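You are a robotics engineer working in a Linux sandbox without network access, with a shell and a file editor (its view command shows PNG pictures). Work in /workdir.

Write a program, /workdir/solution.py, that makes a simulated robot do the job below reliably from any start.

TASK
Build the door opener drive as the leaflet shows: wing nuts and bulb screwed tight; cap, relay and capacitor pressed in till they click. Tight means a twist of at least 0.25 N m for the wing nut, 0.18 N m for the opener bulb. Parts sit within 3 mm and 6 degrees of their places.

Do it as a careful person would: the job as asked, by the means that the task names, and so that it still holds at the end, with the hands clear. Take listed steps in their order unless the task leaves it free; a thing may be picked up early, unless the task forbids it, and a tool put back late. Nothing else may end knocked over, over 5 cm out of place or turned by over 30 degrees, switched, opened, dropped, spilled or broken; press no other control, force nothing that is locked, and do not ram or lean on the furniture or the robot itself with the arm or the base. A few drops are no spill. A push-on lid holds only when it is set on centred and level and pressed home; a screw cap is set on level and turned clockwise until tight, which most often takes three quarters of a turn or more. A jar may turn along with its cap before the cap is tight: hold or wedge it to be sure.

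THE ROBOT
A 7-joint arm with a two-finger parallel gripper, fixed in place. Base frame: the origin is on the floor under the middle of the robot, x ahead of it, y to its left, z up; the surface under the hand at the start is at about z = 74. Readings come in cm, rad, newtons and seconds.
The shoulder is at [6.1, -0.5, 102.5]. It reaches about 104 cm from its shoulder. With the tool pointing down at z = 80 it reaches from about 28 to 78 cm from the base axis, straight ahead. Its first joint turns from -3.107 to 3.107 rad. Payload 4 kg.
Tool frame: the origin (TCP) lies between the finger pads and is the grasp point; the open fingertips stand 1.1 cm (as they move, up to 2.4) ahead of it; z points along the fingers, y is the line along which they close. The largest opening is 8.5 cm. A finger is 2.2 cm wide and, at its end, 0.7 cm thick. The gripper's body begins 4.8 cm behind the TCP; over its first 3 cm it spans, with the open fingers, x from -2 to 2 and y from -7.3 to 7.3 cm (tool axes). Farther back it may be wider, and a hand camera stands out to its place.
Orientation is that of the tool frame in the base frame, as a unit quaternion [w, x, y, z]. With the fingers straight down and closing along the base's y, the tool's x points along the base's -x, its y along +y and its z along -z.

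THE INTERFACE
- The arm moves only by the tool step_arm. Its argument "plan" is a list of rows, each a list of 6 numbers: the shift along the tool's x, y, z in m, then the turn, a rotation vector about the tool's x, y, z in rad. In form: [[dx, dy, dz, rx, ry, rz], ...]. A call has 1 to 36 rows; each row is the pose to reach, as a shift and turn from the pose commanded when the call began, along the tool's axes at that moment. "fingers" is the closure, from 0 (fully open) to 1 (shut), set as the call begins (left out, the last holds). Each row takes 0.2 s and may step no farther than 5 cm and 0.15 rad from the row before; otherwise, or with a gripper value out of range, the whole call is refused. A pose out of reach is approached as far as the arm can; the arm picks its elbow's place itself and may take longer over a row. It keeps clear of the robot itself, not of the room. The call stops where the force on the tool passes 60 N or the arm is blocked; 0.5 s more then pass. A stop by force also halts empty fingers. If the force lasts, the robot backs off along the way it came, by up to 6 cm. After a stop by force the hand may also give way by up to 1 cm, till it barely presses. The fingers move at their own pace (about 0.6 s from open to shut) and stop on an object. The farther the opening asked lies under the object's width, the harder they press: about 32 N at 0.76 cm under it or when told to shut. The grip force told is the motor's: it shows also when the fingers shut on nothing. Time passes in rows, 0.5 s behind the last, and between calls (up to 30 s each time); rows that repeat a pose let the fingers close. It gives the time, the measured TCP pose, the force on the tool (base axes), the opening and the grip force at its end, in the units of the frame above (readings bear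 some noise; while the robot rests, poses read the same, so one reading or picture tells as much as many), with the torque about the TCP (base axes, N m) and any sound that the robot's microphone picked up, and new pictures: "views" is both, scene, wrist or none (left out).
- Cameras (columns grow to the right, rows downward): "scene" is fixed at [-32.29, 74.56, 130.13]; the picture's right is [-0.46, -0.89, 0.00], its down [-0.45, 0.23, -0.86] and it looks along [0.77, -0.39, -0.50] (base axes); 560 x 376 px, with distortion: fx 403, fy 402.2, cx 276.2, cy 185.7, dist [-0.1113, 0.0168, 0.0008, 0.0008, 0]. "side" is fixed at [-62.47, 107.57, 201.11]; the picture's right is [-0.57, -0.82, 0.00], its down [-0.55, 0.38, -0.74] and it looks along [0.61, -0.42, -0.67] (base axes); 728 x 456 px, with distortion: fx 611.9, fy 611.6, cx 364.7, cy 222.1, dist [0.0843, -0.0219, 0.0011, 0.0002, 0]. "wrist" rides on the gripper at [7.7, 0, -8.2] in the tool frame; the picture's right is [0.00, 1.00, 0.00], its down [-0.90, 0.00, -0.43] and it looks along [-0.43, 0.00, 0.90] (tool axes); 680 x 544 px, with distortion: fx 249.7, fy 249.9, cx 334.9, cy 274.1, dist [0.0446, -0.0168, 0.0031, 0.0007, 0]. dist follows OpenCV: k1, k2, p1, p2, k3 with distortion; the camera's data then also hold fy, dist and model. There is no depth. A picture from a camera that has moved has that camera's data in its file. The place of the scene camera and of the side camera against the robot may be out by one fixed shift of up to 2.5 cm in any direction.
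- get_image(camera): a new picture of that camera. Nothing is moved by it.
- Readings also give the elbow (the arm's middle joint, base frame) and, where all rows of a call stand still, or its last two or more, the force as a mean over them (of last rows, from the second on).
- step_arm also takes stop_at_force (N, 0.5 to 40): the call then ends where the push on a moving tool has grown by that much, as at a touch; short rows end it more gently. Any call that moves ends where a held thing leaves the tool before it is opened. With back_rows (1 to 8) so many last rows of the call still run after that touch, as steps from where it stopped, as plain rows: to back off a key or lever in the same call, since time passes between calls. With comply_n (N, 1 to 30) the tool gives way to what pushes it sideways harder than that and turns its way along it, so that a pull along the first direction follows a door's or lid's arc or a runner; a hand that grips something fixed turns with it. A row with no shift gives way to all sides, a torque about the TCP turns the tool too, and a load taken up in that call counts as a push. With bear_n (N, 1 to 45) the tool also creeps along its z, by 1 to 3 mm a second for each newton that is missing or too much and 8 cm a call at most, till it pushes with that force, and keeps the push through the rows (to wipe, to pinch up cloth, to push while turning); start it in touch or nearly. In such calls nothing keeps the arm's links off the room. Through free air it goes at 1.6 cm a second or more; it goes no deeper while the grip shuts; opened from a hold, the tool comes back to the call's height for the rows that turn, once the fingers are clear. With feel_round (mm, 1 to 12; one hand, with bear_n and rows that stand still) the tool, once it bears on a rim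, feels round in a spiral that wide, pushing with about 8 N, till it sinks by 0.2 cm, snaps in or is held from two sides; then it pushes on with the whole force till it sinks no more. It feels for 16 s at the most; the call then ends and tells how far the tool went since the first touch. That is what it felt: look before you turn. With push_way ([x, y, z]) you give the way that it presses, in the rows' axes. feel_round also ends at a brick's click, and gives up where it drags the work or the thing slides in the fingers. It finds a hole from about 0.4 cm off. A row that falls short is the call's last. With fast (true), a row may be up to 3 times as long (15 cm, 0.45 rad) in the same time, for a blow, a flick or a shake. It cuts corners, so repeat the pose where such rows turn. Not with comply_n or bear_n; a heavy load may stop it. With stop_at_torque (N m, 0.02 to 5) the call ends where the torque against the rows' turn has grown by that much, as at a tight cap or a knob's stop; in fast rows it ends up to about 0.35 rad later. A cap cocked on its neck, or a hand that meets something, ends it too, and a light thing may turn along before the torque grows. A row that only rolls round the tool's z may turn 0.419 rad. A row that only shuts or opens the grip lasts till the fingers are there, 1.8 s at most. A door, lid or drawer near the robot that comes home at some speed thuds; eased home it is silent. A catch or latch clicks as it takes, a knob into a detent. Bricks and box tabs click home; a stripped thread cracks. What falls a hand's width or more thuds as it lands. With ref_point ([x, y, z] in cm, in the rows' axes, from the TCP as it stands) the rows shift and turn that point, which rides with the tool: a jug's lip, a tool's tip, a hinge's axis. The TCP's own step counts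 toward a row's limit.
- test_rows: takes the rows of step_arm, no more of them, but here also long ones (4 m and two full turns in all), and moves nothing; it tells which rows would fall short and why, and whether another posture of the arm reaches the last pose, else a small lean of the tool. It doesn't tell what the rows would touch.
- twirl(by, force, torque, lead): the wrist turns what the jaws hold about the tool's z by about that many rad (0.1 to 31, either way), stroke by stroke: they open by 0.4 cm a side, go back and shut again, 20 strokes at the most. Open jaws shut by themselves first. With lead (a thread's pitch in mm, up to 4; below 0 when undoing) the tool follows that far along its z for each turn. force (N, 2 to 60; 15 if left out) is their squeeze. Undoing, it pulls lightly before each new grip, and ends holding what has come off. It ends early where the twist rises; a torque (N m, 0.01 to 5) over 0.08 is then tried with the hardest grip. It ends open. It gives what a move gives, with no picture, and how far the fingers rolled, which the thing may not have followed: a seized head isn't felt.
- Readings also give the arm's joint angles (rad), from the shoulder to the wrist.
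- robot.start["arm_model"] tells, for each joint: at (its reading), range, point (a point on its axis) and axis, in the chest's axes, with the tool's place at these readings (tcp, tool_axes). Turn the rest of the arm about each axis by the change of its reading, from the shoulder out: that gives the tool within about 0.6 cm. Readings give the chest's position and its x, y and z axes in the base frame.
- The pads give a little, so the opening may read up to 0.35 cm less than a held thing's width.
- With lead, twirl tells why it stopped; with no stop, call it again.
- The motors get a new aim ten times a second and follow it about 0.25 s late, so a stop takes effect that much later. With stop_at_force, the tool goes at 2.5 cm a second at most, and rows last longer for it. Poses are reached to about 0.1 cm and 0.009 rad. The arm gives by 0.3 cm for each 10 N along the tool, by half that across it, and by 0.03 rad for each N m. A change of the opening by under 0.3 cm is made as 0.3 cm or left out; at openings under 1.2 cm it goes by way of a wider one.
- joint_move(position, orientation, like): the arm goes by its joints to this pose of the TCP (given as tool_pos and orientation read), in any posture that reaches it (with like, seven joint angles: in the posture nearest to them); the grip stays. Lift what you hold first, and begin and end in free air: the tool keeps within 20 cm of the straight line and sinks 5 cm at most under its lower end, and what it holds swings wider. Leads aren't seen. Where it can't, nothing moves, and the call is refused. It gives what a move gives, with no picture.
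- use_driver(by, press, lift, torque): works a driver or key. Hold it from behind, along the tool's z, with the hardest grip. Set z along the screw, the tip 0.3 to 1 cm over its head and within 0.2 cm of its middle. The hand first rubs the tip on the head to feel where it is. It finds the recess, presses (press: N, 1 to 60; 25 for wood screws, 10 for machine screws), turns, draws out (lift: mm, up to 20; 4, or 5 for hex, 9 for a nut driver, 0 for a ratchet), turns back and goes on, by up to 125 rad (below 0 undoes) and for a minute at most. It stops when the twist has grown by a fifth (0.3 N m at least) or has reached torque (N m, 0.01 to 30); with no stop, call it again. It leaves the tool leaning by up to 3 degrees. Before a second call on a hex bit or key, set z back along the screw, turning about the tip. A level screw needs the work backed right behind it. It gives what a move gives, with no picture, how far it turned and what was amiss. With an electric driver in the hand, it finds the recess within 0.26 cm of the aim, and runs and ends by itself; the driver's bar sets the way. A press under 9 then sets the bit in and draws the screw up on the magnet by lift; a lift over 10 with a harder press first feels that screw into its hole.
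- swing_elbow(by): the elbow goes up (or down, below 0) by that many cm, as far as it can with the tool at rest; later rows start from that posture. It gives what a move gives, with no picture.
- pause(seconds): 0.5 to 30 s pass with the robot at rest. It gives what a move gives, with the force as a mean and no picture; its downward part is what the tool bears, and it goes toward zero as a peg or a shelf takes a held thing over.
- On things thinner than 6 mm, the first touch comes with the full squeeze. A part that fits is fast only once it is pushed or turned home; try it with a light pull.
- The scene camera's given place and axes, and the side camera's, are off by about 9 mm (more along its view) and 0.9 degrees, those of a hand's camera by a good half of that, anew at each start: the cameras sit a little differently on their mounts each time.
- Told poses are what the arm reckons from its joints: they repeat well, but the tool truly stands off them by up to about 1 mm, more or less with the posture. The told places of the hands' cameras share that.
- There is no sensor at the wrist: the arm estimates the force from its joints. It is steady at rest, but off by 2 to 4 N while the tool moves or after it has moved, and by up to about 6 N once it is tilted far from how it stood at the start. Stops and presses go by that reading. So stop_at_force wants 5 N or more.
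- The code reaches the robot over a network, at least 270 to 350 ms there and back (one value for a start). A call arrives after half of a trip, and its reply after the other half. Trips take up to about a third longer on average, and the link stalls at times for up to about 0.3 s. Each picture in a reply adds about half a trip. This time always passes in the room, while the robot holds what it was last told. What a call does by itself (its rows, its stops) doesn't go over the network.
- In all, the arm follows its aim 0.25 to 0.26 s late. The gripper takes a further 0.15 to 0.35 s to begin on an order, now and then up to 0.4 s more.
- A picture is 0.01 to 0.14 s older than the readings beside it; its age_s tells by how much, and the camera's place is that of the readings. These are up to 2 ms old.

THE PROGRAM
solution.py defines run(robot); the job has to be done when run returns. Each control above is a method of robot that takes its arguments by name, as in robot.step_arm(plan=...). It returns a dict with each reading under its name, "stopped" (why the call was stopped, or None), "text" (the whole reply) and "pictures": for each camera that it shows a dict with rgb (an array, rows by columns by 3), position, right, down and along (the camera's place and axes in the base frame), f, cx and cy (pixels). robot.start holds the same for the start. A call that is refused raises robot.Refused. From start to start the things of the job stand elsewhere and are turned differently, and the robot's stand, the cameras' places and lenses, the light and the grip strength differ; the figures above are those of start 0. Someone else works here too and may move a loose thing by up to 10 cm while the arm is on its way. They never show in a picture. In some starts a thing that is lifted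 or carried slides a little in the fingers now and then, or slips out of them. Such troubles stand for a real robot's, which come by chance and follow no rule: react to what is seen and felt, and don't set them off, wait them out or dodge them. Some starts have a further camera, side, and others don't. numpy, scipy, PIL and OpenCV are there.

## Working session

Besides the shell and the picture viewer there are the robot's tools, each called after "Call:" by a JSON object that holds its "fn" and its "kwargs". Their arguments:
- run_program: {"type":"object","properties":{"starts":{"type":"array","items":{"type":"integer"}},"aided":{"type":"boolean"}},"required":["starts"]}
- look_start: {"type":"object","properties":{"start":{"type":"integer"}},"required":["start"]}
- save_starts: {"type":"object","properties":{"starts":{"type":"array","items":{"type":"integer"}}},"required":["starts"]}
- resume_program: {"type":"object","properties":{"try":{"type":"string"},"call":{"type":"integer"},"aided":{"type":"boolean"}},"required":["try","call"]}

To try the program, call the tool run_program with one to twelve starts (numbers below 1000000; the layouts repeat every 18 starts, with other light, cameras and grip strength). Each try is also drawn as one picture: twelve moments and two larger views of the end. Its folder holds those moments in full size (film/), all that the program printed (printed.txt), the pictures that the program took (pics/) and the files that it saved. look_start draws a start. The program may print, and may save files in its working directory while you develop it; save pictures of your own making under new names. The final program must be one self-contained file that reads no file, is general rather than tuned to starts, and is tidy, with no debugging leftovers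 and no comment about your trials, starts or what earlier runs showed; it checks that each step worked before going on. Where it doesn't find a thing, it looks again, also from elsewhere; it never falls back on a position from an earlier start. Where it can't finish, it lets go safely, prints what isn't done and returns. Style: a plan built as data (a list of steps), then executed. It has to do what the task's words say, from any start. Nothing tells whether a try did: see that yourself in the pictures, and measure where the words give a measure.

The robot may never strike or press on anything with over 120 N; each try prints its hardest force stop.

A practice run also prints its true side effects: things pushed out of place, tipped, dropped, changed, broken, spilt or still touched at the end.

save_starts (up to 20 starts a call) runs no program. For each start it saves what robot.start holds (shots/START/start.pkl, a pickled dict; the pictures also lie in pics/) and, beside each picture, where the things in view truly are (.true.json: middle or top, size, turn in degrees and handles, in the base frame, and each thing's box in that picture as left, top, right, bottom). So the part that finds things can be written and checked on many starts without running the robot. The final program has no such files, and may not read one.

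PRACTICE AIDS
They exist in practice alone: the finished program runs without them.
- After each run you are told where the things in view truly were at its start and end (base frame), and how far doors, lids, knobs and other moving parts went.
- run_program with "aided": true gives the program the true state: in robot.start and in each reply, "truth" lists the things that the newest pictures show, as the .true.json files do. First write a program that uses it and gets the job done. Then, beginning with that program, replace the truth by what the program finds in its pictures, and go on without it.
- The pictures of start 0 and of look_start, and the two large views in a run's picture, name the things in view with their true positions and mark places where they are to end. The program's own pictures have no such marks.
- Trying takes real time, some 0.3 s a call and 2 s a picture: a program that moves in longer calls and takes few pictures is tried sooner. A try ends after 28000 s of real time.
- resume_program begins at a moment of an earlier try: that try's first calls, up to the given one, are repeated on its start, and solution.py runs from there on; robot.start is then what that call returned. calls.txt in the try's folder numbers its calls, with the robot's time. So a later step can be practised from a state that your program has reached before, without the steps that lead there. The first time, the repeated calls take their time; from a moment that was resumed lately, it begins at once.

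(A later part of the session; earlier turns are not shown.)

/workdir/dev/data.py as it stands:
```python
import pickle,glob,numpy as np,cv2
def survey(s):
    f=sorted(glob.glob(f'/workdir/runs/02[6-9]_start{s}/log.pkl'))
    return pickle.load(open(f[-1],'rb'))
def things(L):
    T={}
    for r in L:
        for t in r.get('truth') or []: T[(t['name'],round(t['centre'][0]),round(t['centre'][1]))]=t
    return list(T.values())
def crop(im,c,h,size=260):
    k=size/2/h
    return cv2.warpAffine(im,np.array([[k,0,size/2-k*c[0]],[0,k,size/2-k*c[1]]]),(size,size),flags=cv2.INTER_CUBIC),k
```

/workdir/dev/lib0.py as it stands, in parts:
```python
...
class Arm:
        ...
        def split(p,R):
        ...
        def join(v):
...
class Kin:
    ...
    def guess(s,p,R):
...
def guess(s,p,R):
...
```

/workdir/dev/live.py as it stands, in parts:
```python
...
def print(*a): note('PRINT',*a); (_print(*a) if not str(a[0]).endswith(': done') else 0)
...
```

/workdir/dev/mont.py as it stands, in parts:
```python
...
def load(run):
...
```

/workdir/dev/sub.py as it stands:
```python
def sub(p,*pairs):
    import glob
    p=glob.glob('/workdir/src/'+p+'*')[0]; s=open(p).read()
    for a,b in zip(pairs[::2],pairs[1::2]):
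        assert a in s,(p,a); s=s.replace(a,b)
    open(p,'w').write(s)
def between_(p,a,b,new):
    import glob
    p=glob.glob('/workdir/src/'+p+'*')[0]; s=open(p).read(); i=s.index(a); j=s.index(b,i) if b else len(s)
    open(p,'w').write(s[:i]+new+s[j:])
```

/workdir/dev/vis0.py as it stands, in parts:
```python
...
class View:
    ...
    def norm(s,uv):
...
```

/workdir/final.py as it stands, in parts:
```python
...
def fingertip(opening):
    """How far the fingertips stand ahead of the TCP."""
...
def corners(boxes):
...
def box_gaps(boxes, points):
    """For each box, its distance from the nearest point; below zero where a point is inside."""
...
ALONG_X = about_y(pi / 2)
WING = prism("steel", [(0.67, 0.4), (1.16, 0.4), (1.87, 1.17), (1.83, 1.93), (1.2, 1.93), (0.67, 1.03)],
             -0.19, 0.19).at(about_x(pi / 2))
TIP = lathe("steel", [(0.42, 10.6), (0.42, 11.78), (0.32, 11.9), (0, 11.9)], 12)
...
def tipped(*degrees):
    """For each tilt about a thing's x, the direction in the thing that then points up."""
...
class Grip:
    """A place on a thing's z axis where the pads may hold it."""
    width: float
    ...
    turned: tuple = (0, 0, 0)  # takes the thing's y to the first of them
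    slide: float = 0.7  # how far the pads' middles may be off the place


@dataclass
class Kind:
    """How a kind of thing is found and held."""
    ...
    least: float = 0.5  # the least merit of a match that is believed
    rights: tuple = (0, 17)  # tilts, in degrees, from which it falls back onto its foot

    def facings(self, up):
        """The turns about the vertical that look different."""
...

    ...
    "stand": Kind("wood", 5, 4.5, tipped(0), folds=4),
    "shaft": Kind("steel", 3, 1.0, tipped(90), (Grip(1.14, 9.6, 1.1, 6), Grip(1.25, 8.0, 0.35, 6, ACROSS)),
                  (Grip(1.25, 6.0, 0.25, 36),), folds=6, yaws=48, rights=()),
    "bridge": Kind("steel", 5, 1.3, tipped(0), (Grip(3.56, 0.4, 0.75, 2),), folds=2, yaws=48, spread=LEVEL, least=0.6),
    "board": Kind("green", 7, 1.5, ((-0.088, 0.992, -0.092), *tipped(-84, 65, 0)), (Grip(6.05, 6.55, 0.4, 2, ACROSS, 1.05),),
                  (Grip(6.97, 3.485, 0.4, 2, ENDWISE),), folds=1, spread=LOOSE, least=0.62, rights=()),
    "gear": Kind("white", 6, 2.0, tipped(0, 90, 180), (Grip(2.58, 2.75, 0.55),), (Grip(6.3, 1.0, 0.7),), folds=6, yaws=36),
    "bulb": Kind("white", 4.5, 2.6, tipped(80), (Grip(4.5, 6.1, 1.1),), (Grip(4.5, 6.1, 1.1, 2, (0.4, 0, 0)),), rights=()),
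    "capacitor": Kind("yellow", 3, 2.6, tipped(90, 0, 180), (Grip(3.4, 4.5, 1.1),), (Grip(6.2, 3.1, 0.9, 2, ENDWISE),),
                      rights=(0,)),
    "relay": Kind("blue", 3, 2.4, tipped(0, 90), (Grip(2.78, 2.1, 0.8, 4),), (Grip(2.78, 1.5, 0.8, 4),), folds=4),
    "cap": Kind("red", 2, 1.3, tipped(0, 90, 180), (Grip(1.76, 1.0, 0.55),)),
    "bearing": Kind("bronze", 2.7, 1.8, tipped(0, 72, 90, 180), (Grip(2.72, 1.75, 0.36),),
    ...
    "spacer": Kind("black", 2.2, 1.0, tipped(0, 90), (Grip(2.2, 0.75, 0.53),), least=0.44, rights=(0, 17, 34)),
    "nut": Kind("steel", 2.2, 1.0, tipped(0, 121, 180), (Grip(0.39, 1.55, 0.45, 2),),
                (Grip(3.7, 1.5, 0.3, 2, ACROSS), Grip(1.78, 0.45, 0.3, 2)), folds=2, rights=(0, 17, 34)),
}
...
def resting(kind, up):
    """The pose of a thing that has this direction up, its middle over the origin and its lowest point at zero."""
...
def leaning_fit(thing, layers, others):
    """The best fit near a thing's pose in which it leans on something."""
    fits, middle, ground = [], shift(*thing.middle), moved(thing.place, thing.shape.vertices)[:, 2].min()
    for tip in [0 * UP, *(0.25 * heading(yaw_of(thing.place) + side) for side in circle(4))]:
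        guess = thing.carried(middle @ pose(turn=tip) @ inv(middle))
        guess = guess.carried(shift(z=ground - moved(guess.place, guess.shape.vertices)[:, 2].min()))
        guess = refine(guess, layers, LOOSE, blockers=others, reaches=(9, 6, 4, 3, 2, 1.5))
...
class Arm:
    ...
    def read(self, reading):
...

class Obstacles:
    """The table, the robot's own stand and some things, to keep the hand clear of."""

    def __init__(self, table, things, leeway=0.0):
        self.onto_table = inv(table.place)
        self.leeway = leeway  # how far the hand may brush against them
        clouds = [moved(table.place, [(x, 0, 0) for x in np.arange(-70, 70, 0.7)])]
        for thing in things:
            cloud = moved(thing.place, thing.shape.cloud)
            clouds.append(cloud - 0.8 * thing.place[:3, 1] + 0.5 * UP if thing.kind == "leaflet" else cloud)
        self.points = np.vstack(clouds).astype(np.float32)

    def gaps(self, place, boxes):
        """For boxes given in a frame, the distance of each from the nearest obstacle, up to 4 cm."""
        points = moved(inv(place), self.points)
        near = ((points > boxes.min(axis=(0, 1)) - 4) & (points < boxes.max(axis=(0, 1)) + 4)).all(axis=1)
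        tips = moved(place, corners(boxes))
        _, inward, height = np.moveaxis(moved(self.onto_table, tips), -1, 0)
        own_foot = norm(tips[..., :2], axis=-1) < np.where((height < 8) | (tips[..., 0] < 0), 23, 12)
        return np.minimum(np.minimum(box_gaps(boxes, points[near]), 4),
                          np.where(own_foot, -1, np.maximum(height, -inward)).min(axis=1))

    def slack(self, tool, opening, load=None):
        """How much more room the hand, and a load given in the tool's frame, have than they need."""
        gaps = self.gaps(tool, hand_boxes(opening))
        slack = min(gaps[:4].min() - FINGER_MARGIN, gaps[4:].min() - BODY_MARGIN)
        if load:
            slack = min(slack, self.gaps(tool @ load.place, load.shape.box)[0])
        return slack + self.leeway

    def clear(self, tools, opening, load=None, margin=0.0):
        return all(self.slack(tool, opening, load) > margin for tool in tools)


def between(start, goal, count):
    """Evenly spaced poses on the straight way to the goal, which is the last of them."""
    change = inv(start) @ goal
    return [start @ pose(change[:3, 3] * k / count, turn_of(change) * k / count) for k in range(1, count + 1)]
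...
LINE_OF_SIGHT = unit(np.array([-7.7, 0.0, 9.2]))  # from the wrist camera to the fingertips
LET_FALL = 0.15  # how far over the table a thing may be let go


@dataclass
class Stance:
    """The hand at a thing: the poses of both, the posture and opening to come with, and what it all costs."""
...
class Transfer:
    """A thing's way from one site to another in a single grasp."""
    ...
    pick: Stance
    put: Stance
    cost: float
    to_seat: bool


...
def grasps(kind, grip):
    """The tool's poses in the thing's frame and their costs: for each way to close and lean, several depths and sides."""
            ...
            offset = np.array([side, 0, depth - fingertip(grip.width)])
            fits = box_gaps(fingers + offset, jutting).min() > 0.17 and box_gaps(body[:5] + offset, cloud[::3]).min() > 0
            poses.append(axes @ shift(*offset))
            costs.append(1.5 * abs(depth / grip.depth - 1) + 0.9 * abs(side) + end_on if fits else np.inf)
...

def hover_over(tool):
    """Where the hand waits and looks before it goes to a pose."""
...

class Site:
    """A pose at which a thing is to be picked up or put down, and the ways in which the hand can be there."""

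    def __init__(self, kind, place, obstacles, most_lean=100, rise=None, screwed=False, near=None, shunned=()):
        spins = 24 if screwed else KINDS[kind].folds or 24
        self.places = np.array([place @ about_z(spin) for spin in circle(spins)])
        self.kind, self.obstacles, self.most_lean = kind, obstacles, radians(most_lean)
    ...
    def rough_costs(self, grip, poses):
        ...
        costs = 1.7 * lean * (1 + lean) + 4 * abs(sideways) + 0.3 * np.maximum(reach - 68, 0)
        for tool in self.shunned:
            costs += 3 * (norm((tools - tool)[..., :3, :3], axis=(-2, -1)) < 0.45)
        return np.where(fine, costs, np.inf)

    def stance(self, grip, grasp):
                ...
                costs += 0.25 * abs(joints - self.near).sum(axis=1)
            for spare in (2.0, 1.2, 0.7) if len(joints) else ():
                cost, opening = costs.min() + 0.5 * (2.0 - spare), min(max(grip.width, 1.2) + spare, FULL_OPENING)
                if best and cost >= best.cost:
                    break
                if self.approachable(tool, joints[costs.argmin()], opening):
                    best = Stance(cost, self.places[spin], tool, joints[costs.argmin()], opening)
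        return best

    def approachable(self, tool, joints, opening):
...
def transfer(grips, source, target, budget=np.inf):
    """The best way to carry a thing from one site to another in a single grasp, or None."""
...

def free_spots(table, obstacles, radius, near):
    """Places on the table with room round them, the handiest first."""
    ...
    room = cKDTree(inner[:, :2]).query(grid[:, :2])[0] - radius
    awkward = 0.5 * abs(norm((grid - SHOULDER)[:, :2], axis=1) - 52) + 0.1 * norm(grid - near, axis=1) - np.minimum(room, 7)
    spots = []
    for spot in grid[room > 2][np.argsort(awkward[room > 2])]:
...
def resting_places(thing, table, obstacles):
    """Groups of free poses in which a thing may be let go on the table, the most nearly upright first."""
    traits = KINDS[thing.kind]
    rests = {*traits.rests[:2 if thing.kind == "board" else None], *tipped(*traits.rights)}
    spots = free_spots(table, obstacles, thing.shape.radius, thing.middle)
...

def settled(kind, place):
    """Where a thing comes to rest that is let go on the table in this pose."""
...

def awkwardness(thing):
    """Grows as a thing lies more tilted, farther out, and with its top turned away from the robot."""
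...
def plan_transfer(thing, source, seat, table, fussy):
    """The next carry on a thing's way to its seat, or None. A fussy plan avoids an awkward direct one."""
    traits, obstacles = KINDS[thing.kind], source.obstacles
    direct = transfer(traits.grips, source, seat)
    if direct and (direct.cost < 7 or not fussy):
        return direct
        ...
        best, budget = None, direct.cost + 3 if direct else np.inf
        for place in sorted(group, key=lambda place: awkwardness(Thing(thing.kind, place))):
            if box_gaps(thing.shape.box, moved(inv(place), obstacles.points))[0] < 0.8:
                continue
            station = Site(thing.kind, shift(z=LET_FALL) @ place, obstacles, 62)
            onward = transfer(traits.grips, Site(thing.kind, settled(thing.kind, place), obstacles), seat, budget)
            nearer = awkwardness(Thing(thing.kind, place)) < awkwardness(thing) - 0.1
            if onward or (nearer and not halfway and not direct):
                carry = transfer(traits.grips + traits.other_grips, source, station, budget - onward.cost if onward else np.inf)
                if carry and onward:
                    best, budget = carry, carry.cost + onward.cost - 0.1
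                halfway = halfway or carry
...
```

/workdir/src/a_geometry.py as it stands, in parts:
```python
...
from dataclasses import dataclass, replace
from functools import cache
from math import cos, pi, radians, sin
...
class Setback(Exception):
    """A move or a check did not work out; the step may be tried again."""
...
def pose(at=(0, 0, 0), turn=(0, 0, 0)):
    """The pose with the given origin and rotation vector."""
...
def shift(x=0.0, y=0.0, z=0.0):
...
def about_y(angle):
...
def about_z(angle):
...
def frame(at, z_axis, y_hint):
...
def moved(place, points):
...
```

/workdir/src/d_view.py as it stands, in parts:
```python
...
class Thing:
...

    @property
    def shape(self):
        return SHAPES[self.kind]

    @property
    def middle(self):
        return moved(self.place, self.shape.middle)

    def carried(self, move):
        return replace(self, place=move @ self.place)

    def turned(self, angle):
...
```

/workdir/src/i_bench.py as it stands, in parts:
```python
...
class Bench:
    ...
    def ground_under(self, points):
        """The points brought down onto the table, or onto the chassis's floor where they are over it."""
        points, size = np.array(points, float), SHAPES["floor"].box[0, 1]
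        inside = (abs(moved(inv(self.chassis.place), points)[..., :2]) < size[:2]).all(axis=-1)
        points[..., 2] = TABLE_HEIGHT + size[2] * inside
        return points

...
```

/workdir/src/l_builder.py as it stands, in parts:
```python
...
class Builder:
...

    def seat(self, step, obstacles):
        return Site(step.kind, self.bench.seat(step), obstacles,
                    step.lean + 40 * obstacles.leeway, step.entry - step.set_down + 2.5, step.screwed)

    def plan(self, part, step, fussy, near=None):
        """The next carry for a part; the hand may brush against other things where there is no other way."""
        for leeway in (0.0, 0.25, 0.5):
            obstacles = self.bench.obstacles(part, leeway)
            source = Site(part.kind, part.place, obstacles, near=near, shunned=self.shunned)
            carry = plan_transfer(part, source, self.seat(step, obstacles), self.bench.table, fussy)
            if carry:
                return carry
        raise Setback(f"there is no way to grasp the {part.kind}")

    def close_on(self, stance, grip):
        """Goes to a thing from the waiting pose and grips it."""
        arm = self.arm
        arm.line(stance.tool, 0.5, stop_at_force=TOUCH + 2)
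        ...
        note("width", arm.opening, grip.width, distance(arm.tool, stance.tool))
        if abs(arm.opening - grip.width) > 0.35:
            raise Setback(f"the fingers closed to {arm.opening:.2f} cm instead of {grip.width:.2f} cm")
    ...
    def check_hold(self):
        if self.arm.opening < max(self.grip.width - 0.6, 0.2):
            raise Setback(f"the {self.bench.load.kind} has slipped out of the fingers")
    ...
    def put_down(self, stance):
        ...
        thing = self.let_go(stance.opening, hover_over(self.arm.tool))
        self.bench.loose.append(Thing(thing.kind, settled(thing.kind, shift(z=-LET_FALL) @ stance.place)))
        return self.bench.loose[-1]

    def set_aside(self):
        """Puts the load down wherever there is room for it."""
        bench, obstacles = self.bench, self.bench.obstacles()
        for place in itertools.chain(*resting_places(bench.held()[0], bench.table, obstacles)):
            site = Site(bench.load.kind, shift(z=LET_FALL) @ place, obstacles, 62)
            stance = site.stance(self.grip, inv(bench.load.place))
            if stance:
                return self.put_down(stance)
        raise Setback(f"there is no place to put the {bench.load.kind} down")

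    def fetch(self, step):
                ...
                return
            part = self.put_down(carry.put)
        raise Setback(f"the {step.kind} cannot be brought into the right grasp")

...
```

View /workdir/pics/a.png

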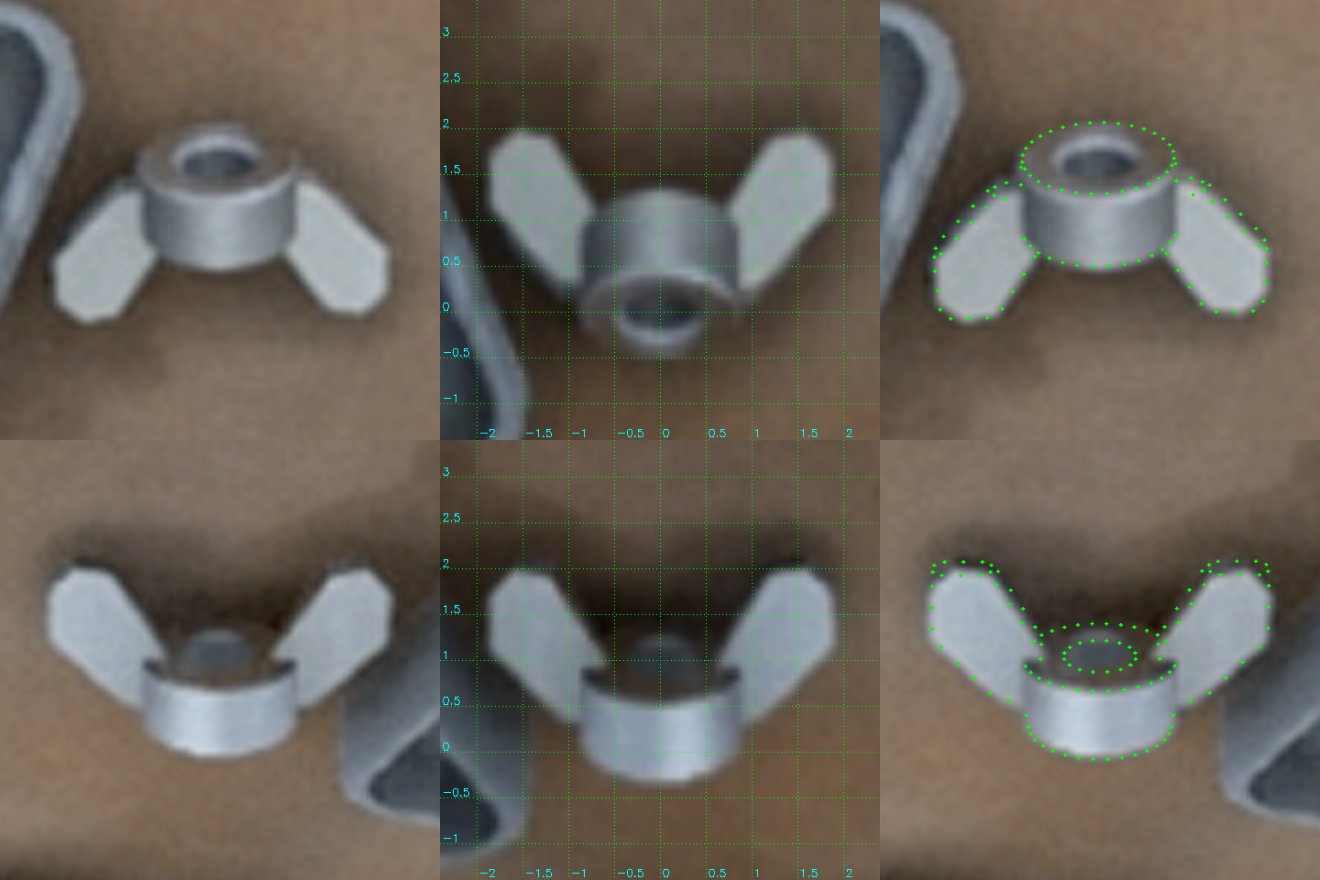

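```bash
cd /workdir; cp -r src dev/src_035; cat > /tmp/e.py <<'EOF'
exec(open('/workdir/dev/sub.py').read())
sub('a_','from functools import cache','from functools import cache, cached_property')
sub('c_s','''[(0.67, 0.4), (1.16, 0.4), (1.87, 1.17), (1.83, 1.93), (1.2, 1.93), (0.67, 1.03)],
             -0.19, 0.19)''','''[(0.7, 0.3), (0.95, 0.3), (1.88, 1.15), (1.88, 1.68), (1.65, 1.96), (1.26, 1.96), (0.7, 1.03)],
             -0.19, 0.19)''')
sub('cc_','''    slide: float = 0.7  # how far the pads' middles may be off the place
''','''    slide: float = 0.7  # how far the pads' middles may be off the place
    play: float = 0.35  # by how much the jaws may close farther than the width
''',
'''    rights: tuple = (0, 17)  # tilts, in degrees, from which it falls back onto its foot
''','''    rights: tuple = (0, 17)  # tilts, in degrees, from which it falls back onto its foot
    steady: int = 4  # how many of its rests are steady enough to put it down in
''',
'''    "shaft": Kind("steel", 3, 1.0, tipped(90), (Grip(1.14, 9.6, 1.1, 6), Grip(1.25, 8.0, 0.35, 6, ACROSS)),
                  (Grip(1.25, 6.0, 0.25, 36),), folds=6, yaws=48, rights=()),
''','''    "shaft": Kind("steel", 3, 1.0, tipped(90, 0), (Grip(1.14, 9.6, 1.1, 6), Grip(1.25, 8.0, 0.35, 6, ACROSS)),
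                  (Grip(1.25, 6.0, 0.25, 36),), folds=6, yaws=48, rights=(), steady=1),
''',
'''    "bridge": Kind("steel", 5, 1.3, tipped(0), (Grip(3.56, 0.4, 0.75, 2),), folds=2, yaws=48, spread=LEVEL, least=0.6),
    "board": Kind("green", 7, 1.5, ((-0.088, 0.992, -0.092), *tipped(-84, 65, 0)), (Grip(6.05, 6.55, 0.4, 2, ACROSS, 1.05),),
                  (Grip(6.97, 3.485, 0.4, 2, ENDWISE),), folds=1, spread=LOOSE, least=0.62, rights=()),
    "gear": Kind("white", 6, 2.0, tipped(0, 90, 180), (Grip(2.58, 2.75, 0.55),), (Grip(6.3, 1.0, 0.7),), folds=6, yaws=36),
    "bulb": Kind("white", 4.5, 2.6, tipped(80), (Grip(4.5, 6.1, 1.1),), (Grip(4.5, 6.1, 1.1, 2, (0.4, 0, 0)),), rights=()),
''','''    "bridge": Kind("steel", 5, 1.3, tipped(0), (Grip(3.56, 0.4, 0.75, 2),), folds=2, yaws=48, spread=LEVEL, least=0.6),
    "board": Kind("green", 7, 1.5, ((-0.088, 0.992, -0.092), *tipped(-84, 65, 0)),
                  (Grip(6.05, 6.55, 0.4, 2, ACROSS, 1.05),), (Grip(6.97, 3.485, 0.4, 2, ENDWISE),),
                  folds=1, spread=LOOSE, least=0.62, rights=(), steady=2),
    "gear": Kind("white", 6, 2.0, tipped(0, 90, 180), (Grip(2.58, 2.75, 0.55),), (Grip(6.3, 1.0, 0.7),),
                 folds=6, yaws=36),
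    "bulb": Kind("white", 4.5, 2.6, tipped(80), (Grip(4.5, 6.1, 1.1),), (Grip(4.5, 6.1, 1.1, 2, (0.4, 0, 0)),),
                 rights=()),
''',
'''tipped(0, 121, 180), (Grip(0.39, 1.55, 0.45, 2),),
                (Grip(3.7, 1.5, 0.3, 2, ACROSS), Grip''','''tipped(0, 90, 121, 180), (Grip(0.39, 1.55, 0.45, 2),),
                (Grip(3.76, 1.35, 0.6, 2, ACROSS), Grip''')
between_('g_','class Obstacles:','    def slack(','''class Obstacles:
    """The table, the robot's own stand and some things, to keep the hand clear of."""

    def __init__(self, table, things, leeway=0.0):
        self.onto_table = inv(table.place)
        self.floors = [thing for thing in things if thing.kind == "floor"]
        self.leeway = leeway  # by how much the margins may be cut
        clouds = [moved(table.place, [(x, 0, 0) for x in np.arange(-70, 70, 0.7)])]
        for thing in things:
            cloud = moved(thing.place, thing.shape.cloud)
            clouds.append(cloud - 0.8 * thing.place[:3, 1] + 0.5 * UP if thing.kind == "leaflet" else cloud)
        self.points = np.vstack(clouds).astype(np.float32)

    @cached_property
    def tree(self):
        return cKDTree(self.points)

    def block(self, tools, opening):
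        """A quick test of many tool poses: in which of them a fingertip is plainly in an obstacle."""
        probes = [(x, side * (opening / 2 + 0.375), fingertip(opening) - back, 1)
                  for x in (-0.7, 0, 0.7) for side in (-1, 1) for back in (0.375, 1.1)]
        points = np.einsum("nij,kj->nki", tools[:, :3], probes)
        return np.isfinite(self.tree.query(points, distance_upper_bound=0.49 - self.leeway)[0]).any(axis=1)

    def gaps(self, place, boxes):
        """For boxes given in a frame, the distance of each from the nearest obstacle, up to 4 cm."""
        points = moved(inv(place), self.points)
        near = ((points > boxes.min(axis=(0, 1)) - 4) & (points < boxes.max(axis=(0, 1)) + 4)).all(axis=1)
        tips = moved(place, corners(boxes))
        _, inward, height = np.moveaxis(moved(self.onto_table, tips), -1, 0)
        for floor in self.floors:
            height = height - floor.lift_at(tips)
        own_foot = norm(tips[..., :2], axis=-1) < np.where((height < 8) | (tips[..., 0] < 0), 23, 12)
        return np.minimum(np.minimum(box_gaps(boxes, points[near]), 4),
                          np.where(own_foot, -1, np.maximum(height, -inward)).min(axis=1))

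''')
sub('d_','''    def carried(self, move):''','''    @property
    def bottom(self):
        """The height of its lowest point."""
        return moved(self.place, self.shape.vertices)[:, 2].min()

    def lift_at(self, points):
        """For a level slab: its thickness at those of the points that are over it, else zero."""
        size = self.shape.box[0, 1]
        return size[2] * (abs(moved(inv(self.place), points)[..., :2]) < size[:2]).all(axis=-1)

    def carried(self, move):''')
sub('i_','''        points, size = np.array(points, float), SHAPES["floor"].box[0, 1]
        inside = (abs(moved(inv(self.chassis.place), points)[..., :2]) < size[:2]).all(axis=-1)
        points[..., 2] = TABLE_HEIGHT + size[2] * inside
''','''        points = np.array(points, float)
        points[..., 2] = TABLE_HEIGHT + Thing("floor", self.chassis.place).lift_at(points)
''')
sub('e_','''    fits, middle, ground = [], shift(*thing.middle), moved(thing.place, thing.shape.vertices)[:, 2].min()
''','''    fits, middle = [], shift(*thing.middle)
''','''shift(z=ground - moved(guess.place, guess.shape.vertices)[:, 2].min())''','''shift(z=thing.bottom - guess.bottom)''')
sub('h_','''    put: Stance
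    cost: float
    to_seat: bool
''','''    put: Stance | None  # none if it is only to be put down wherever there is room
    cost: float
    to_seat: bool
''',
'''LET_FALL = 0.15  # how far over the table a thing may be let go
''','''LET_FALL = 0.15  # how far over the table a thing may be let go
SPARES = (0.7, 1.2, 2.0)  # by how much the open jaws may be wider than the thing
''',
'''            fits = box_gaps(fingers + offset, jutting).min() > 0.17 and box_gaps(body[:5] + offset, cloud[::3]).min() > 0
''','''            fits = (box_gaps(fingers + offset, jutting).min() > 0.17
                    and box_gaps(body[:5] + offset, cloud[::3]).min() > 0)
''',
'''def hover_over(tool):''','''def rough_grasps(thing):
    """Grasps from above that bring a thing's outermost points onto the pads, however it lies.

    Yields the cost, the grip and the tool's pose in the thing's frame. The jaws may turn the thing as they close.
    """
    tilts = [0 * UP, *(lean * heading(side) for lean in (0.3, 0.6) for side in circle(8))]
    sides = np.linspace(-1, 1, 5) * max(thing.shape.radius / 3, 1)
    for tilt, turn in itertools.product(tilts, circle(12) / 2):
        axes = inv(thing.place) @ pose(thing.middle, tilt) @ about_z(turn) @ about_y(pi)
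        cloud = moved(inv(axes), thing.shape.cloud)
        for side, tip in itertools.product(sides, np.arange(-0.6, 1.1, 0.2)):
            beyond = np.maximum(abs(cloud[:, 0] - side) - PAD, cloud[:, 2] - tip)
            padded, nearby = cloud[beyond < -0.22], cloud[beyond < 0.35, 1]
            if len(padded) < 12 or np.ptp(nearby) > min(np.ptp(padded[:, 1]) + 0.22, FULL_OPENING - SPARES[0]):
                continue
            one, other = (padded[way * padded[:, 1] > (way * padded[:, 1]).max() - 0.08].mean(axis=0) for way in (-1, 1))
            width, contact = np.ptp(nearby), (one + other) / 2
            askew = norm((one - other) * (1, 0, 1.5)) / width
            if askew < 0.75:
                cost = 4 * askew + 3 * max(0.6 + contact[2] - tip, 0) + abs(contact[0] - side) + 0.5 * abs(contact[0])
                for flip in (0, pi):
                    yield (cost, Grip(width, 0, 0, play=width - 0.25),
                           axes @ shift(side, contact[1], tip - fingertip(width)) @ about_z(flip))


def hover_over(tool):''',
'''    def __init__(self, kind, place, obstacles, most_lean=100, rise=None, screwed=False, near=None, shunned=()):
        spins = 24 if screwed else KINDS[kind].folds or 24
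''','''    def __init__(self, kind, place, obstacles, most_lean=100, rise=None, screwed=False, near=None, shunned=(), spins=0):
        spins = spins or (24 if screwed else KINDS[kind].folds or 24)
''',
'''        for tool in self.shunned:
            costs += 3 * (norm((tools - tool)[..., :3, :3], axis=(-2, -1)) < 0.45)
        return np.where(fine, costs, np.inf)
''','''        failures = np.zeros(costs.shape)
        for tool in self.shunned:
            across, sideways, along = np.moveaxis((tools * tool)[..., :3, :3].sum(axis=-2), -1, 0)
            alike = (norm((tools - tool)[..., :3, 3], axis=-1) < 2) & (abs(sideways) > 0.95) & (along > 0.93)
            failures += alike * (1 + 0.3 * (across > 0))
        fine &= failures < 2
        fine[fine] = ~self.obstacles.block(tools[fine], opening_for(grip, SPARES[0]))
        return np.where(fine, costs + 3 * failures, np.inf)

    def offers(self, grips):
        """Whether the hand can be here with any of the grips."""
        totals = {grip: grasps(self.kind, grip)[1] + self.least_costs(grip) for grip in grips}
        return any(self.stance_of(grip, index) for grip, costs in totals.items()
                   for index in np.argsort(costs)[:np.isfinite(costs).sum()])
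''',
'''            for spare in (2.0, 1.2, 0.7) if len(joints) else ():
                cost, opening = costs.min() + 0.5 * (2.0 - spare), min(max(grip.width, 1.2) + spare, FULL_OPENING)
                if best and cost >= best.cost:
                    break
                if self.approachable(tool, joints[costs.argmin()], opening):
                    best = Stance(cost, self.places[spin], tool, joints[costs.argmin()], opening)
''','''            for spare in SPARES if costs.min(initial=np.inf) < (best.cost if best else np.inf) else ():
                cost, opening = costs.min() + 0.5 * (SPARES[-1] - spare), opening_for(grip, spare)
                if not self.approachable(tool, joints[costs.argmin()], opening):
                    break
                if not best or cost < best.cost:
                    best = Stance(cost, self.places[spin], tool, joints[costs.argmin()], opening)
''',
'''class Site:''','''def opening_for(grip, spare):
    return min(max(grip.width, 1.2) + spare, FULL_OPENING)


class Site:''',
'''def free_spots(''','''def rough_transfer(thing, source):
    """The best way to lift a thing out of where it lies askew or hemmed in, or None."""
    best = None
    for cost, grip, grasp in sorted(rough_grasps(thing), key=first):
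        if best and cost + 1 > best.cost:
            break
        pick = source.stance(grip, grasp)
        if pick and (not best or cost + pick.cost < best.cost):
            best = Transfer(grip, pick, None, cost + pick.cost, False)
    return best


def free_spots(''',
'''    awkward = 0.5 * abs(norm((grid - SHOULDER)[:, :2], axis=1) - 52) + 0.1 * norm(grid - near, axis=1) - np.minimum(room, 7)
''','''    out = norm((grid - SHOULDER)[:, :2], axis=1)
    awkward = 0.5 * abs(out - 52) + 0.1 * norm(grid - near, axis=1) - np.minimum(room, 7)
''',
'''{*traits.rests[:2 if thing.kind == "board" else None], *tipped''','''{*traits.rests[:traits.steady], *tipped''',
'''    direct = transfer(traits.grips, source, seat)
''','''    if not source.offers(traits.grips + traits.other_grips):
        return None
    direct = transfer(traits.grips, source, seat)
''',
'''                carry = transfer(traits.grips + traits.other_grips, source, station, budget - onward.cost if onward else np.inf)
''','''                carry = transfer(traits.grips + traits.other_grips, source, station,
                                 budget - onward.cost if onward else np.inf)
''')
between_('l_','    def seat(self, step, obstacles):','    def close_on','''    def seat(self, step, obstacles):
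        return Site(step.kind, self.bench.seat(step), obstacles,
                    step.lean + 40 * obstacles.leeway, step.entry - step.set_down + 2.5, step.screwed)

    def plan(self, part, step, fussy, near=None):
        """The next carry for a part. Margins are cut where there is no other way."""
        bench = self.bench
        for leeway in (0.0, 0.15):
            source = Site(part.kind, part.place, bench.obstacles(part, leeway), near=near, shunned=self.shunned)
            seat = self.seat(step, bench.obstacles(part, leeway if fussy else 0.15))
            carry = plan_transfer(part, source, seat, bench.table, fussy) or rough_transfer(part, Site(
                part.kind, part.place, bench.obstacles(leeway=leeway), near=near, shunned=self.shunned, spins=1))
            if carry:
                return carry
        raise Setback(f"there is no way to grasp the {part.kind}")

''')
sub('l_','''        if abs(arm.opening - grip.width) > 0.35:''','''        if not grip.width - grip.play < arm.opening < grip.width + 0.35:''',
'''max(self.grip.width - 0.6, 0.2)''','''max(self.grip.width - self.grip.play - 0.25, 0.2)''',
'''        bench, obstacles = self.bench, self.bench.obstacles()
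        for place in itertools.chain(*resting_places(bench.held()[0], bench.table, obstacles)):
            site = Site(bench.load.kind, shift(z=LET_FALL) @ place, obstacles, 62)
            stance = site.stance(self.grip, inv(bench.load.place))
            if stance:
                return self.put_down(stance)
''','''        bench, obstacles = self.bench, self.bench.obstacles()
        places = list(itertools.chain(*resting_places(bench.held()[0], bench.table, obstacles)))
        for (fall, lean), place in itertools.product(((LET_FALL, 50), (0.6, 62), (1.5, 75)), places):
            stance = Site(bench.load.kind, shift(z=fall) @ place, obstacles, lean).stance(self.grip, inv(bench.load.place))
            if stance:
                return self.put_down(stance)
''',
'''        self.bench.loose.append(Thing(thing.kind, settled(thing.kind, shift(z=-LET_FALL) @ stance.place)))
''','''        self.bench.loose.append(settled(Thing(thing.kind, stance.place)))
''',
'''            part = self.put_down(carry.put)
''','''            part = self.put_down(carry.put) if carry.put else bench.inspect(self.set_aside())
''')
between_('h_','def settled(','def awkwardness','''def settled(thing):
    """A thing as it comes to rest when it is let go just over the table."""
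    if tilt_of(thing.place) > 0.7:
        return thing.carried(shift(z=TABLE_HEIGHT - thing.bottom))
    upright = shift(*thing.middle[:2], TABLE_HEIGHT) @ resting(thing.kind, UP)
    return replace(thing, place=spun_like(upright, thing.place))


''')
sub('h_','''            onward = transfer(traits.grips, Site(thing.kind, settled(thing.kind, place), obstacles), seat, budget)
            nearer = awkwardness(Thing(thing.kind, place)) < awkwardness(thing) - 0.1
''','''            onward = transfer(traits.grips, Site(thing.kind, settled(there).place, obstacles), seat, budget)
            nearer = awkwardness(there) < awkwardness(thing) - 0.1
''','''        for place in sorted(group, key=lambda place: awkwardness(Thing(thing.kind, place))):
            if box_gaps(thing.shape.box, moved(inv(place), obstacles.points))[0] < 0.8:
                continue
            station = Site(thing.kind, shift(z=LET_FALL) @ place, obstacles, 62)
''','''        for there in sorted((Thing(thing.kind, place) for place in group), key=awkwardness):
            if box_gaps(thing.shape.box, moved(inv(there.place), obstacles.points))[0] < 0.8:
                continue
            station = Site(thing.kind, shift(z=LET_FALL) @ there.place, obstacles, 62)
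''')
EOF
python /tmp/e.py; cat dev/chain.py
```

```text
# offline: can the planner bring a tipped thing to its seat?
exec(open('/workdir/dev/env.py').read())
rng=np.random.default_rng(int(sys.argv[1])); N=int(sys.argv[2])
runs=sorted(glob.glob('/workdir/runs/03[12]_start*')); EV={r:pickle.load(open(r+'/events.pkl','rb')) for r in runs}
ln=lambda t:round(np.degrees(np.arccos(np.clip(-t.tool[2,2],-1,1))))
for arg in sys.argv[3:]:
    kind,rest=arg.split(':'); step=[s for s in PLAN if s.kind==kind][0]; k=PLAN.index(step)
    up=KINDS[kind].rests[int(rest[1:])] if rest[0]=='r' else tipped(float(rest))[0]; res=[]; t0=time.time()
    for n in range(N):
        es=[]
        while not es: es=[e for e in EV[runs[rng.integers(len(runs))]] if e['tag']=='step' and len(e['fitted'])==k]
        e=es[0]; B=Bench.__new__(Bench); th=lambda t:t and Thing(*t)
        B.table=th(e['table']); B.chassis=th(e['chassis']); B.loose=[th(t) for t in e['loose']]; B.fitted={PLAN[k]:th(v) for k,v in e['fitted'].items()}
        old=[t for t in B.loose if t.kind==kind][0]; B.loose.remove(old); ob=B.obstacles()
        while 1:
            p=old.middle*(1,1,0)+rng.normal(0,7,3)*(1,1,0)+74*UP; part=Thing(kind,shift(*p)@about_z(rng.uniform(0,7))@resting(kind,up))
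            if box_gaps(part.shape.box,moved(inv(part.place),ob.points))[0]>0.5 and moved(ob.onto_table,p)[1]>3 and B.ground_under(p)[2]<74.1: break
        b=Builder.__new__(Builder); b.bench=B; b.shunned=[]; s=f'r{norm((p-SHOULDER)[:2]):.0f}'
        for c in range(5):
            try: t=b.plan(part,step,not c)
            except Setback: s+=' NONE'; break
            s+=f' w{t.grip.width}:{ln(t.pick)}>{ln(t.put)}/{np.degrees(tilt_of(t.put.place)):.0f}'
            if t.to_seat: break
            part=Thing(kind,settled(kind,shift(z=-LET_FALL)@t.put.place))
        else: s+=' LOOP'
        res.append(s)
    print(arg,f'{(time.time()-t0)/N:.0f}s',' | '.join(res),flush=True)
```

```bash
cd /workdir; cat > dev/chain.py <<'EOF'
# offline: can the planner bring a tipped thing to its seat?   chain.py SEED N where(table|chassis) kind:tilt ...
exec(open('/workdir/dev/env.py').read())
rng=np.random.default_rng(int(sys.argv[1])); N=int(sys.argv[2]); where=sys.argv[3]
runs=sorted(glob.glob('/workdir/runs/03[12]_start*')); EV={r:pickle.load(open(r+'/events.pkl','rb')) for r in runs}
ln=lambda t:round(np.degrees(np.arccos(np.clip(-t.tool[2,2],-1,1))))
for arg in sys.argv[4:]:
    kind,rest=arg.split(':'); step=[s for s in PLAN if s.kind==kind][-1]; k=PLAN.index(step)
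    up=KINDS[kind].rests[int(rest[1:])] if rest[0]=='r' else tipped(float(rest))[0]; res=[]; t0=time.time()
    for n in range(N):
        es=[]
        while not es: es=[e for e in EV[runs[rng.integers(len(runs))]] if e['tag']=='step' and len(e['fitted'])==k]
        e=es[0]; B=Bench.__new__(Bench); th=lambda t:t and Thing(*t)
        B.table=th(e['table']); B.chassis=th(e['chassis']); B.loose=[th(t) for t in e['loose']]; B.fitted={PLAN[k]:th(v) for k,v in e['fitted'].items()}
        old=[t for t in B.loose if t.kind==kind][0]; B.loose.remove(old); ob=Obstacles(B.table,[t for t in B.things() if t.kind!='floor'])
        while 1:
            p=old.middle*(1,1,0)+rng.normal(0,7,3)*(1,1,0) if where=='table' else moved(B.chassis.place,(*(np.array(step.spot)+rng.normal(0,5,2)),0))
            p=B.ground_under(p); part=Thing(kind,shift(*p)@about_z(rng.uniform(0,7))@resting(kind,up))
            if ob.tree.query(moved(part.place,part.shape.cloud))[0].min()>0.4 and box_gaps(part.shape.box*0.5+part.shape.middle*0.5,moved(inv(part.place),ob.points))[0]>0.3 and moved(ob.onto_table,p)[1]>3:
                c=moved(inv(B.chassis.place),p)
                if not(-16.3<c[0]<-8.8 and -0.9<c[1]<5.4): break
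        b=Builder.__new__(Builder); b.bench=B; b.shunned=[]; s=f'r{norm((p-SHOULDER)[:2]):.0f}' if where=='table' else f'({c[0]:.0f},{c[1]:.0f})'
        for c in range(5):
            B.loose.append(part)
            try: t=b.plan(part,step,not c)
            except Setback: s+=' NONE'; break
            finally: B.loose.remove(part)
            if not t.put:
                s+=f' R{t.grip.width:.1f}:{ln(t.pick)}c{t.cost:.1f}'
                B.arm=Arm.__new__(Arm); B.arm.tool=t.pick.tool; B.load=Thing(kind,inv(t.pick.tool)@t.pick.place); b.grip=t.grip; b.put_down=lambda st:st
                try: t.put=b.set_aside(); s+=f'>{ln(t.put)}/{np.degrees(tilt_of(t.put.place)):.0f}'
                except Setback: s+=' NOPUT'; break
                if where!='table': break
            else:
                s+=f' w{t.grip.width}:{ln(t.pick)}>{ln(t.put)}/{np.degrees(tilt_of(t.put.place)):.0f}'
                if t.to_seat or where!='table': break
            part=settled(Thing(kind,t.put.place))
        else: s+=' LOOP'
        res.append(s)
    print(arg,f'{(time.time()-t0)/N:.0f}s',' | '.join(res),flush=True)
EOF
(timeout 560 python dev/chain.py 1 8 chassis bearing:72 nut:121 cap:90 > /tmp/c1.txt 2>&1 &) ; timeout 560 python dev/chain.py 2 4 table nut:121 nut:90 nut:180 nut:0 ; sleep 5; cat /tmp/c1.txt
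```

```text
Traceback (most recent call last):
  File "/workdir/dev/chain.py", line 14, in <module>
    old=[t for t in B.loose if t.kind==kind][0]; B.loose.remove(old); ob=Obstacles(B.table,[t for t in B.things() if t.kind!='floor'])
        ~~~~~~~~~~~~~~~~~~~~~~~~~~~~~~~~~~~~^^^
IndexError: list index out of range
```

```bash
cd /workdir; sed -i "s/if e\['tag'\]=='step' and len(e\['fitted'\])==k\]/if e['tag']=='step' and len(e['fitted'])==k and any(t[0]==kind for t in e['loose'])]/" dev/chain.py; timeout 560 python dev/chain.py 2 4 table nut:121 nut:90 nut:180 nut:0 ; sleep 5; cat /tmp/c1.txt
```

```text
nut:121 10s r52 R1.9:17c3.3>17/121 w3.76:9>23/90 w3.76:38>52/0 w0.39:0>0/0 | r67 R1.9:17c3.4>17/121 w3.76:1>30/90 w3.76:37>53/0 w0.39:0>0/0 | r66 w3.76:9>23/90 w3.76:30>60/0 w0.39:0>0/0 | r47 w3.76:1>30/90 w3.76:45>45/0 w0.39:0>0/0
nut:90 2s r57 w3.76:60>30/0 w0.39:0>0/0 | r54 w3.76:37>53/0 w0.39:0>0/0 | r50 w3.76:30>60/0 w0.39:0>0/0 | r65 w3.76:0>56/34 w0.39:0>0/0
nut:180 16s r66 w3.76:52>7/121 w3.76:9>23/90 w3.76:37>53/0 w0.39:0>0/0 | r64 w3.76:52>7/121 w3.76:1>30/90 w3.76:37>53/0 w0.39:0>0/0 | r46 w3.76:8>51/121 w3.76:9>23/90 w3.76:37>53/0 w0.39:0>0/0 | r62 w3.76:52>7/121 w3.76:1>30/90 w3.76:38>52/0 w0.39:0>0/0
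nut:0 0s r55 w0.39:0>0/0 | r87 w3.76:38>38/0 w0.39:0>0/0 | r65 w0.39:0>0/0 | r67 w0.39:0>0/0
Traceback (most recent call last):
  File "/workdir/dev/chain.py", line 14, in <module>
    old=[t for t in B.loose if t.kind==kind][0]; B.loose.remove(old); ob=Obstacles(B.table,[t for t in B.things() if t.kind!='floor'])
        ~~~~~~~~~~~~~~~~~~~~~~~~~~~~~~~~~~~~^^^
IndexError: list index out of range
```

```bash
cd /workdir; (timeout 560 python dev/chain.py 1 10 chassis bearing:72 nut:121 cap:90 spacer:0 > /tmp/c1.txt 2>&1 &) ; timeout 560 python dev/chain.py 3 8 chassis sprocket:128 sprocket:0 gear:0 relay:0 capacitor:90 bulb:80 shaft:90; sleep 5; cat /tmp/c1.txt
```

```text
sprocket:128 48s (-5,-7) R3.4:17c3.9>17/128 | (-4,-7) w4.0:38>56/34 | (6,2) R3.4:17c3.1>17/128 | (-3,-6) w4.0:7>7/128 | (-0,-14) w4.0:45>49/34 | (2,-12) w4.0:55>43/34 | (-7,-13) R4.0:0c0.9>0/128 | (0,-7) w4.0:46>48/34
sprocket:0 11s (-2,4) w2.4:0>0/0 | (-3,2) NONE | (1,-13) w2.4:0>0/0 | (-5,-6) w2.4:8>8/0 | (-1,6) w2.4:0>0/0 | (-2,2) NONE | (7,-5) w2.4:8>8/0 | (-5,-7) w2.4:8>8/0
gear:0 0s (-1,-13) w2.58:0>0/0 | (-11,-17) w2.58:0>0/0 | (-9,-17) w2.58:0>0/0 | (0,-16) w2.58:0>0/0 | (-5,-6) w2.58:0>0/0 | (3,-6) w2.58:0>0/0 | (-2,-13) w2.58:0>0/0 | (-3,-14) w2.58:0>0/0
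relay:0 0s (-8,-13) w2.78:0>0/0 | (-21,-9) w2.78:0>0/0 | (-24,2) w2.78:0>0/0 | (-16,-12) w2.78:0>0/0 | (-20,-9) w2.78:0>0/0 | (-7,-12) w2.78:0>0/0 | (-19,-6) w2.78:0>0/0 | (-19,1) w2.78:0>0/0
capacitor:90 1s (18,-13) w3.4:45>45/0 | (15,-13) w3.4:45>45/0 | (6,-15) w3.4:45>45/0 | (21,-3) w3.4:45>45/0 | (20,-1) w3.4:45>45/0 | (10,-15) w3.4:37>53/0 | (10,-14) w3.4:45>45/0 | (21,-7) w3.4:45>45/0
bulb:80 5s (21,0) w4.5:35>45/0 | (22,15) w4.5:42>38/0 | (7,4) w4.5:15>3/80 | (9,14) w4.5:3>3/80 | (5,15) w4.5:42>38/0 | (10,14) w4.5:10>10/80 | (7,3) w4.5:15>3/80 | (9,14) w4.5:3>3/80
bearing:72 13s (5,3) w2.72:43>30/0 | (-8,-5) w2.72:18>18/72 | (0,-6) w2.72:34>38/0 | (3,-7) w2.72:24>52/0 | (-0,-7) w2.72:34>38/0 | (2,-5) w1.96:11>11/72 | (-9,7) w2.72:12>60/0 | (1,-7) R2.3:17c2.4>10/72 | (-9,-14) w2.72:34>38/0 | (1,-6) w2.72:29>58/17
nut:121 8s (7,-4) R1.9:17c3.5>17/121 | (3,-6) w3.76:39>48/34 | (7,-4) R1.8:17c3.6>17/121 | (6,-0) R1.7:17c3.4>17/121 | (3,-5) w3.76:44>44/121 | (8,2) w3.76:16>15/90 | (-4,2) NONE | (7,-1) R1.7:34c4.4>34/121 | (5,3) R3.2:17c3.7>39/90 | (5,-4) w3.76:29>60/90
cap:90 23s (-7,7) w1.76:15>0/90 | (-7,0) NONE | (-8,8) R2.0:0c2.3>0/90 | (-3,-5) w1.76:52>38/0 | (-7,-6) R1.7:0c1.2>0/90 | (2,-5) R1.7:17c2.3>8/90 | (8,-5) w1.76:30>30/90 | (2,-4) R1.6:34c4.7>5/90 | (2,-4) w1.76:60>61/90 | (-6,1) NONE
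```

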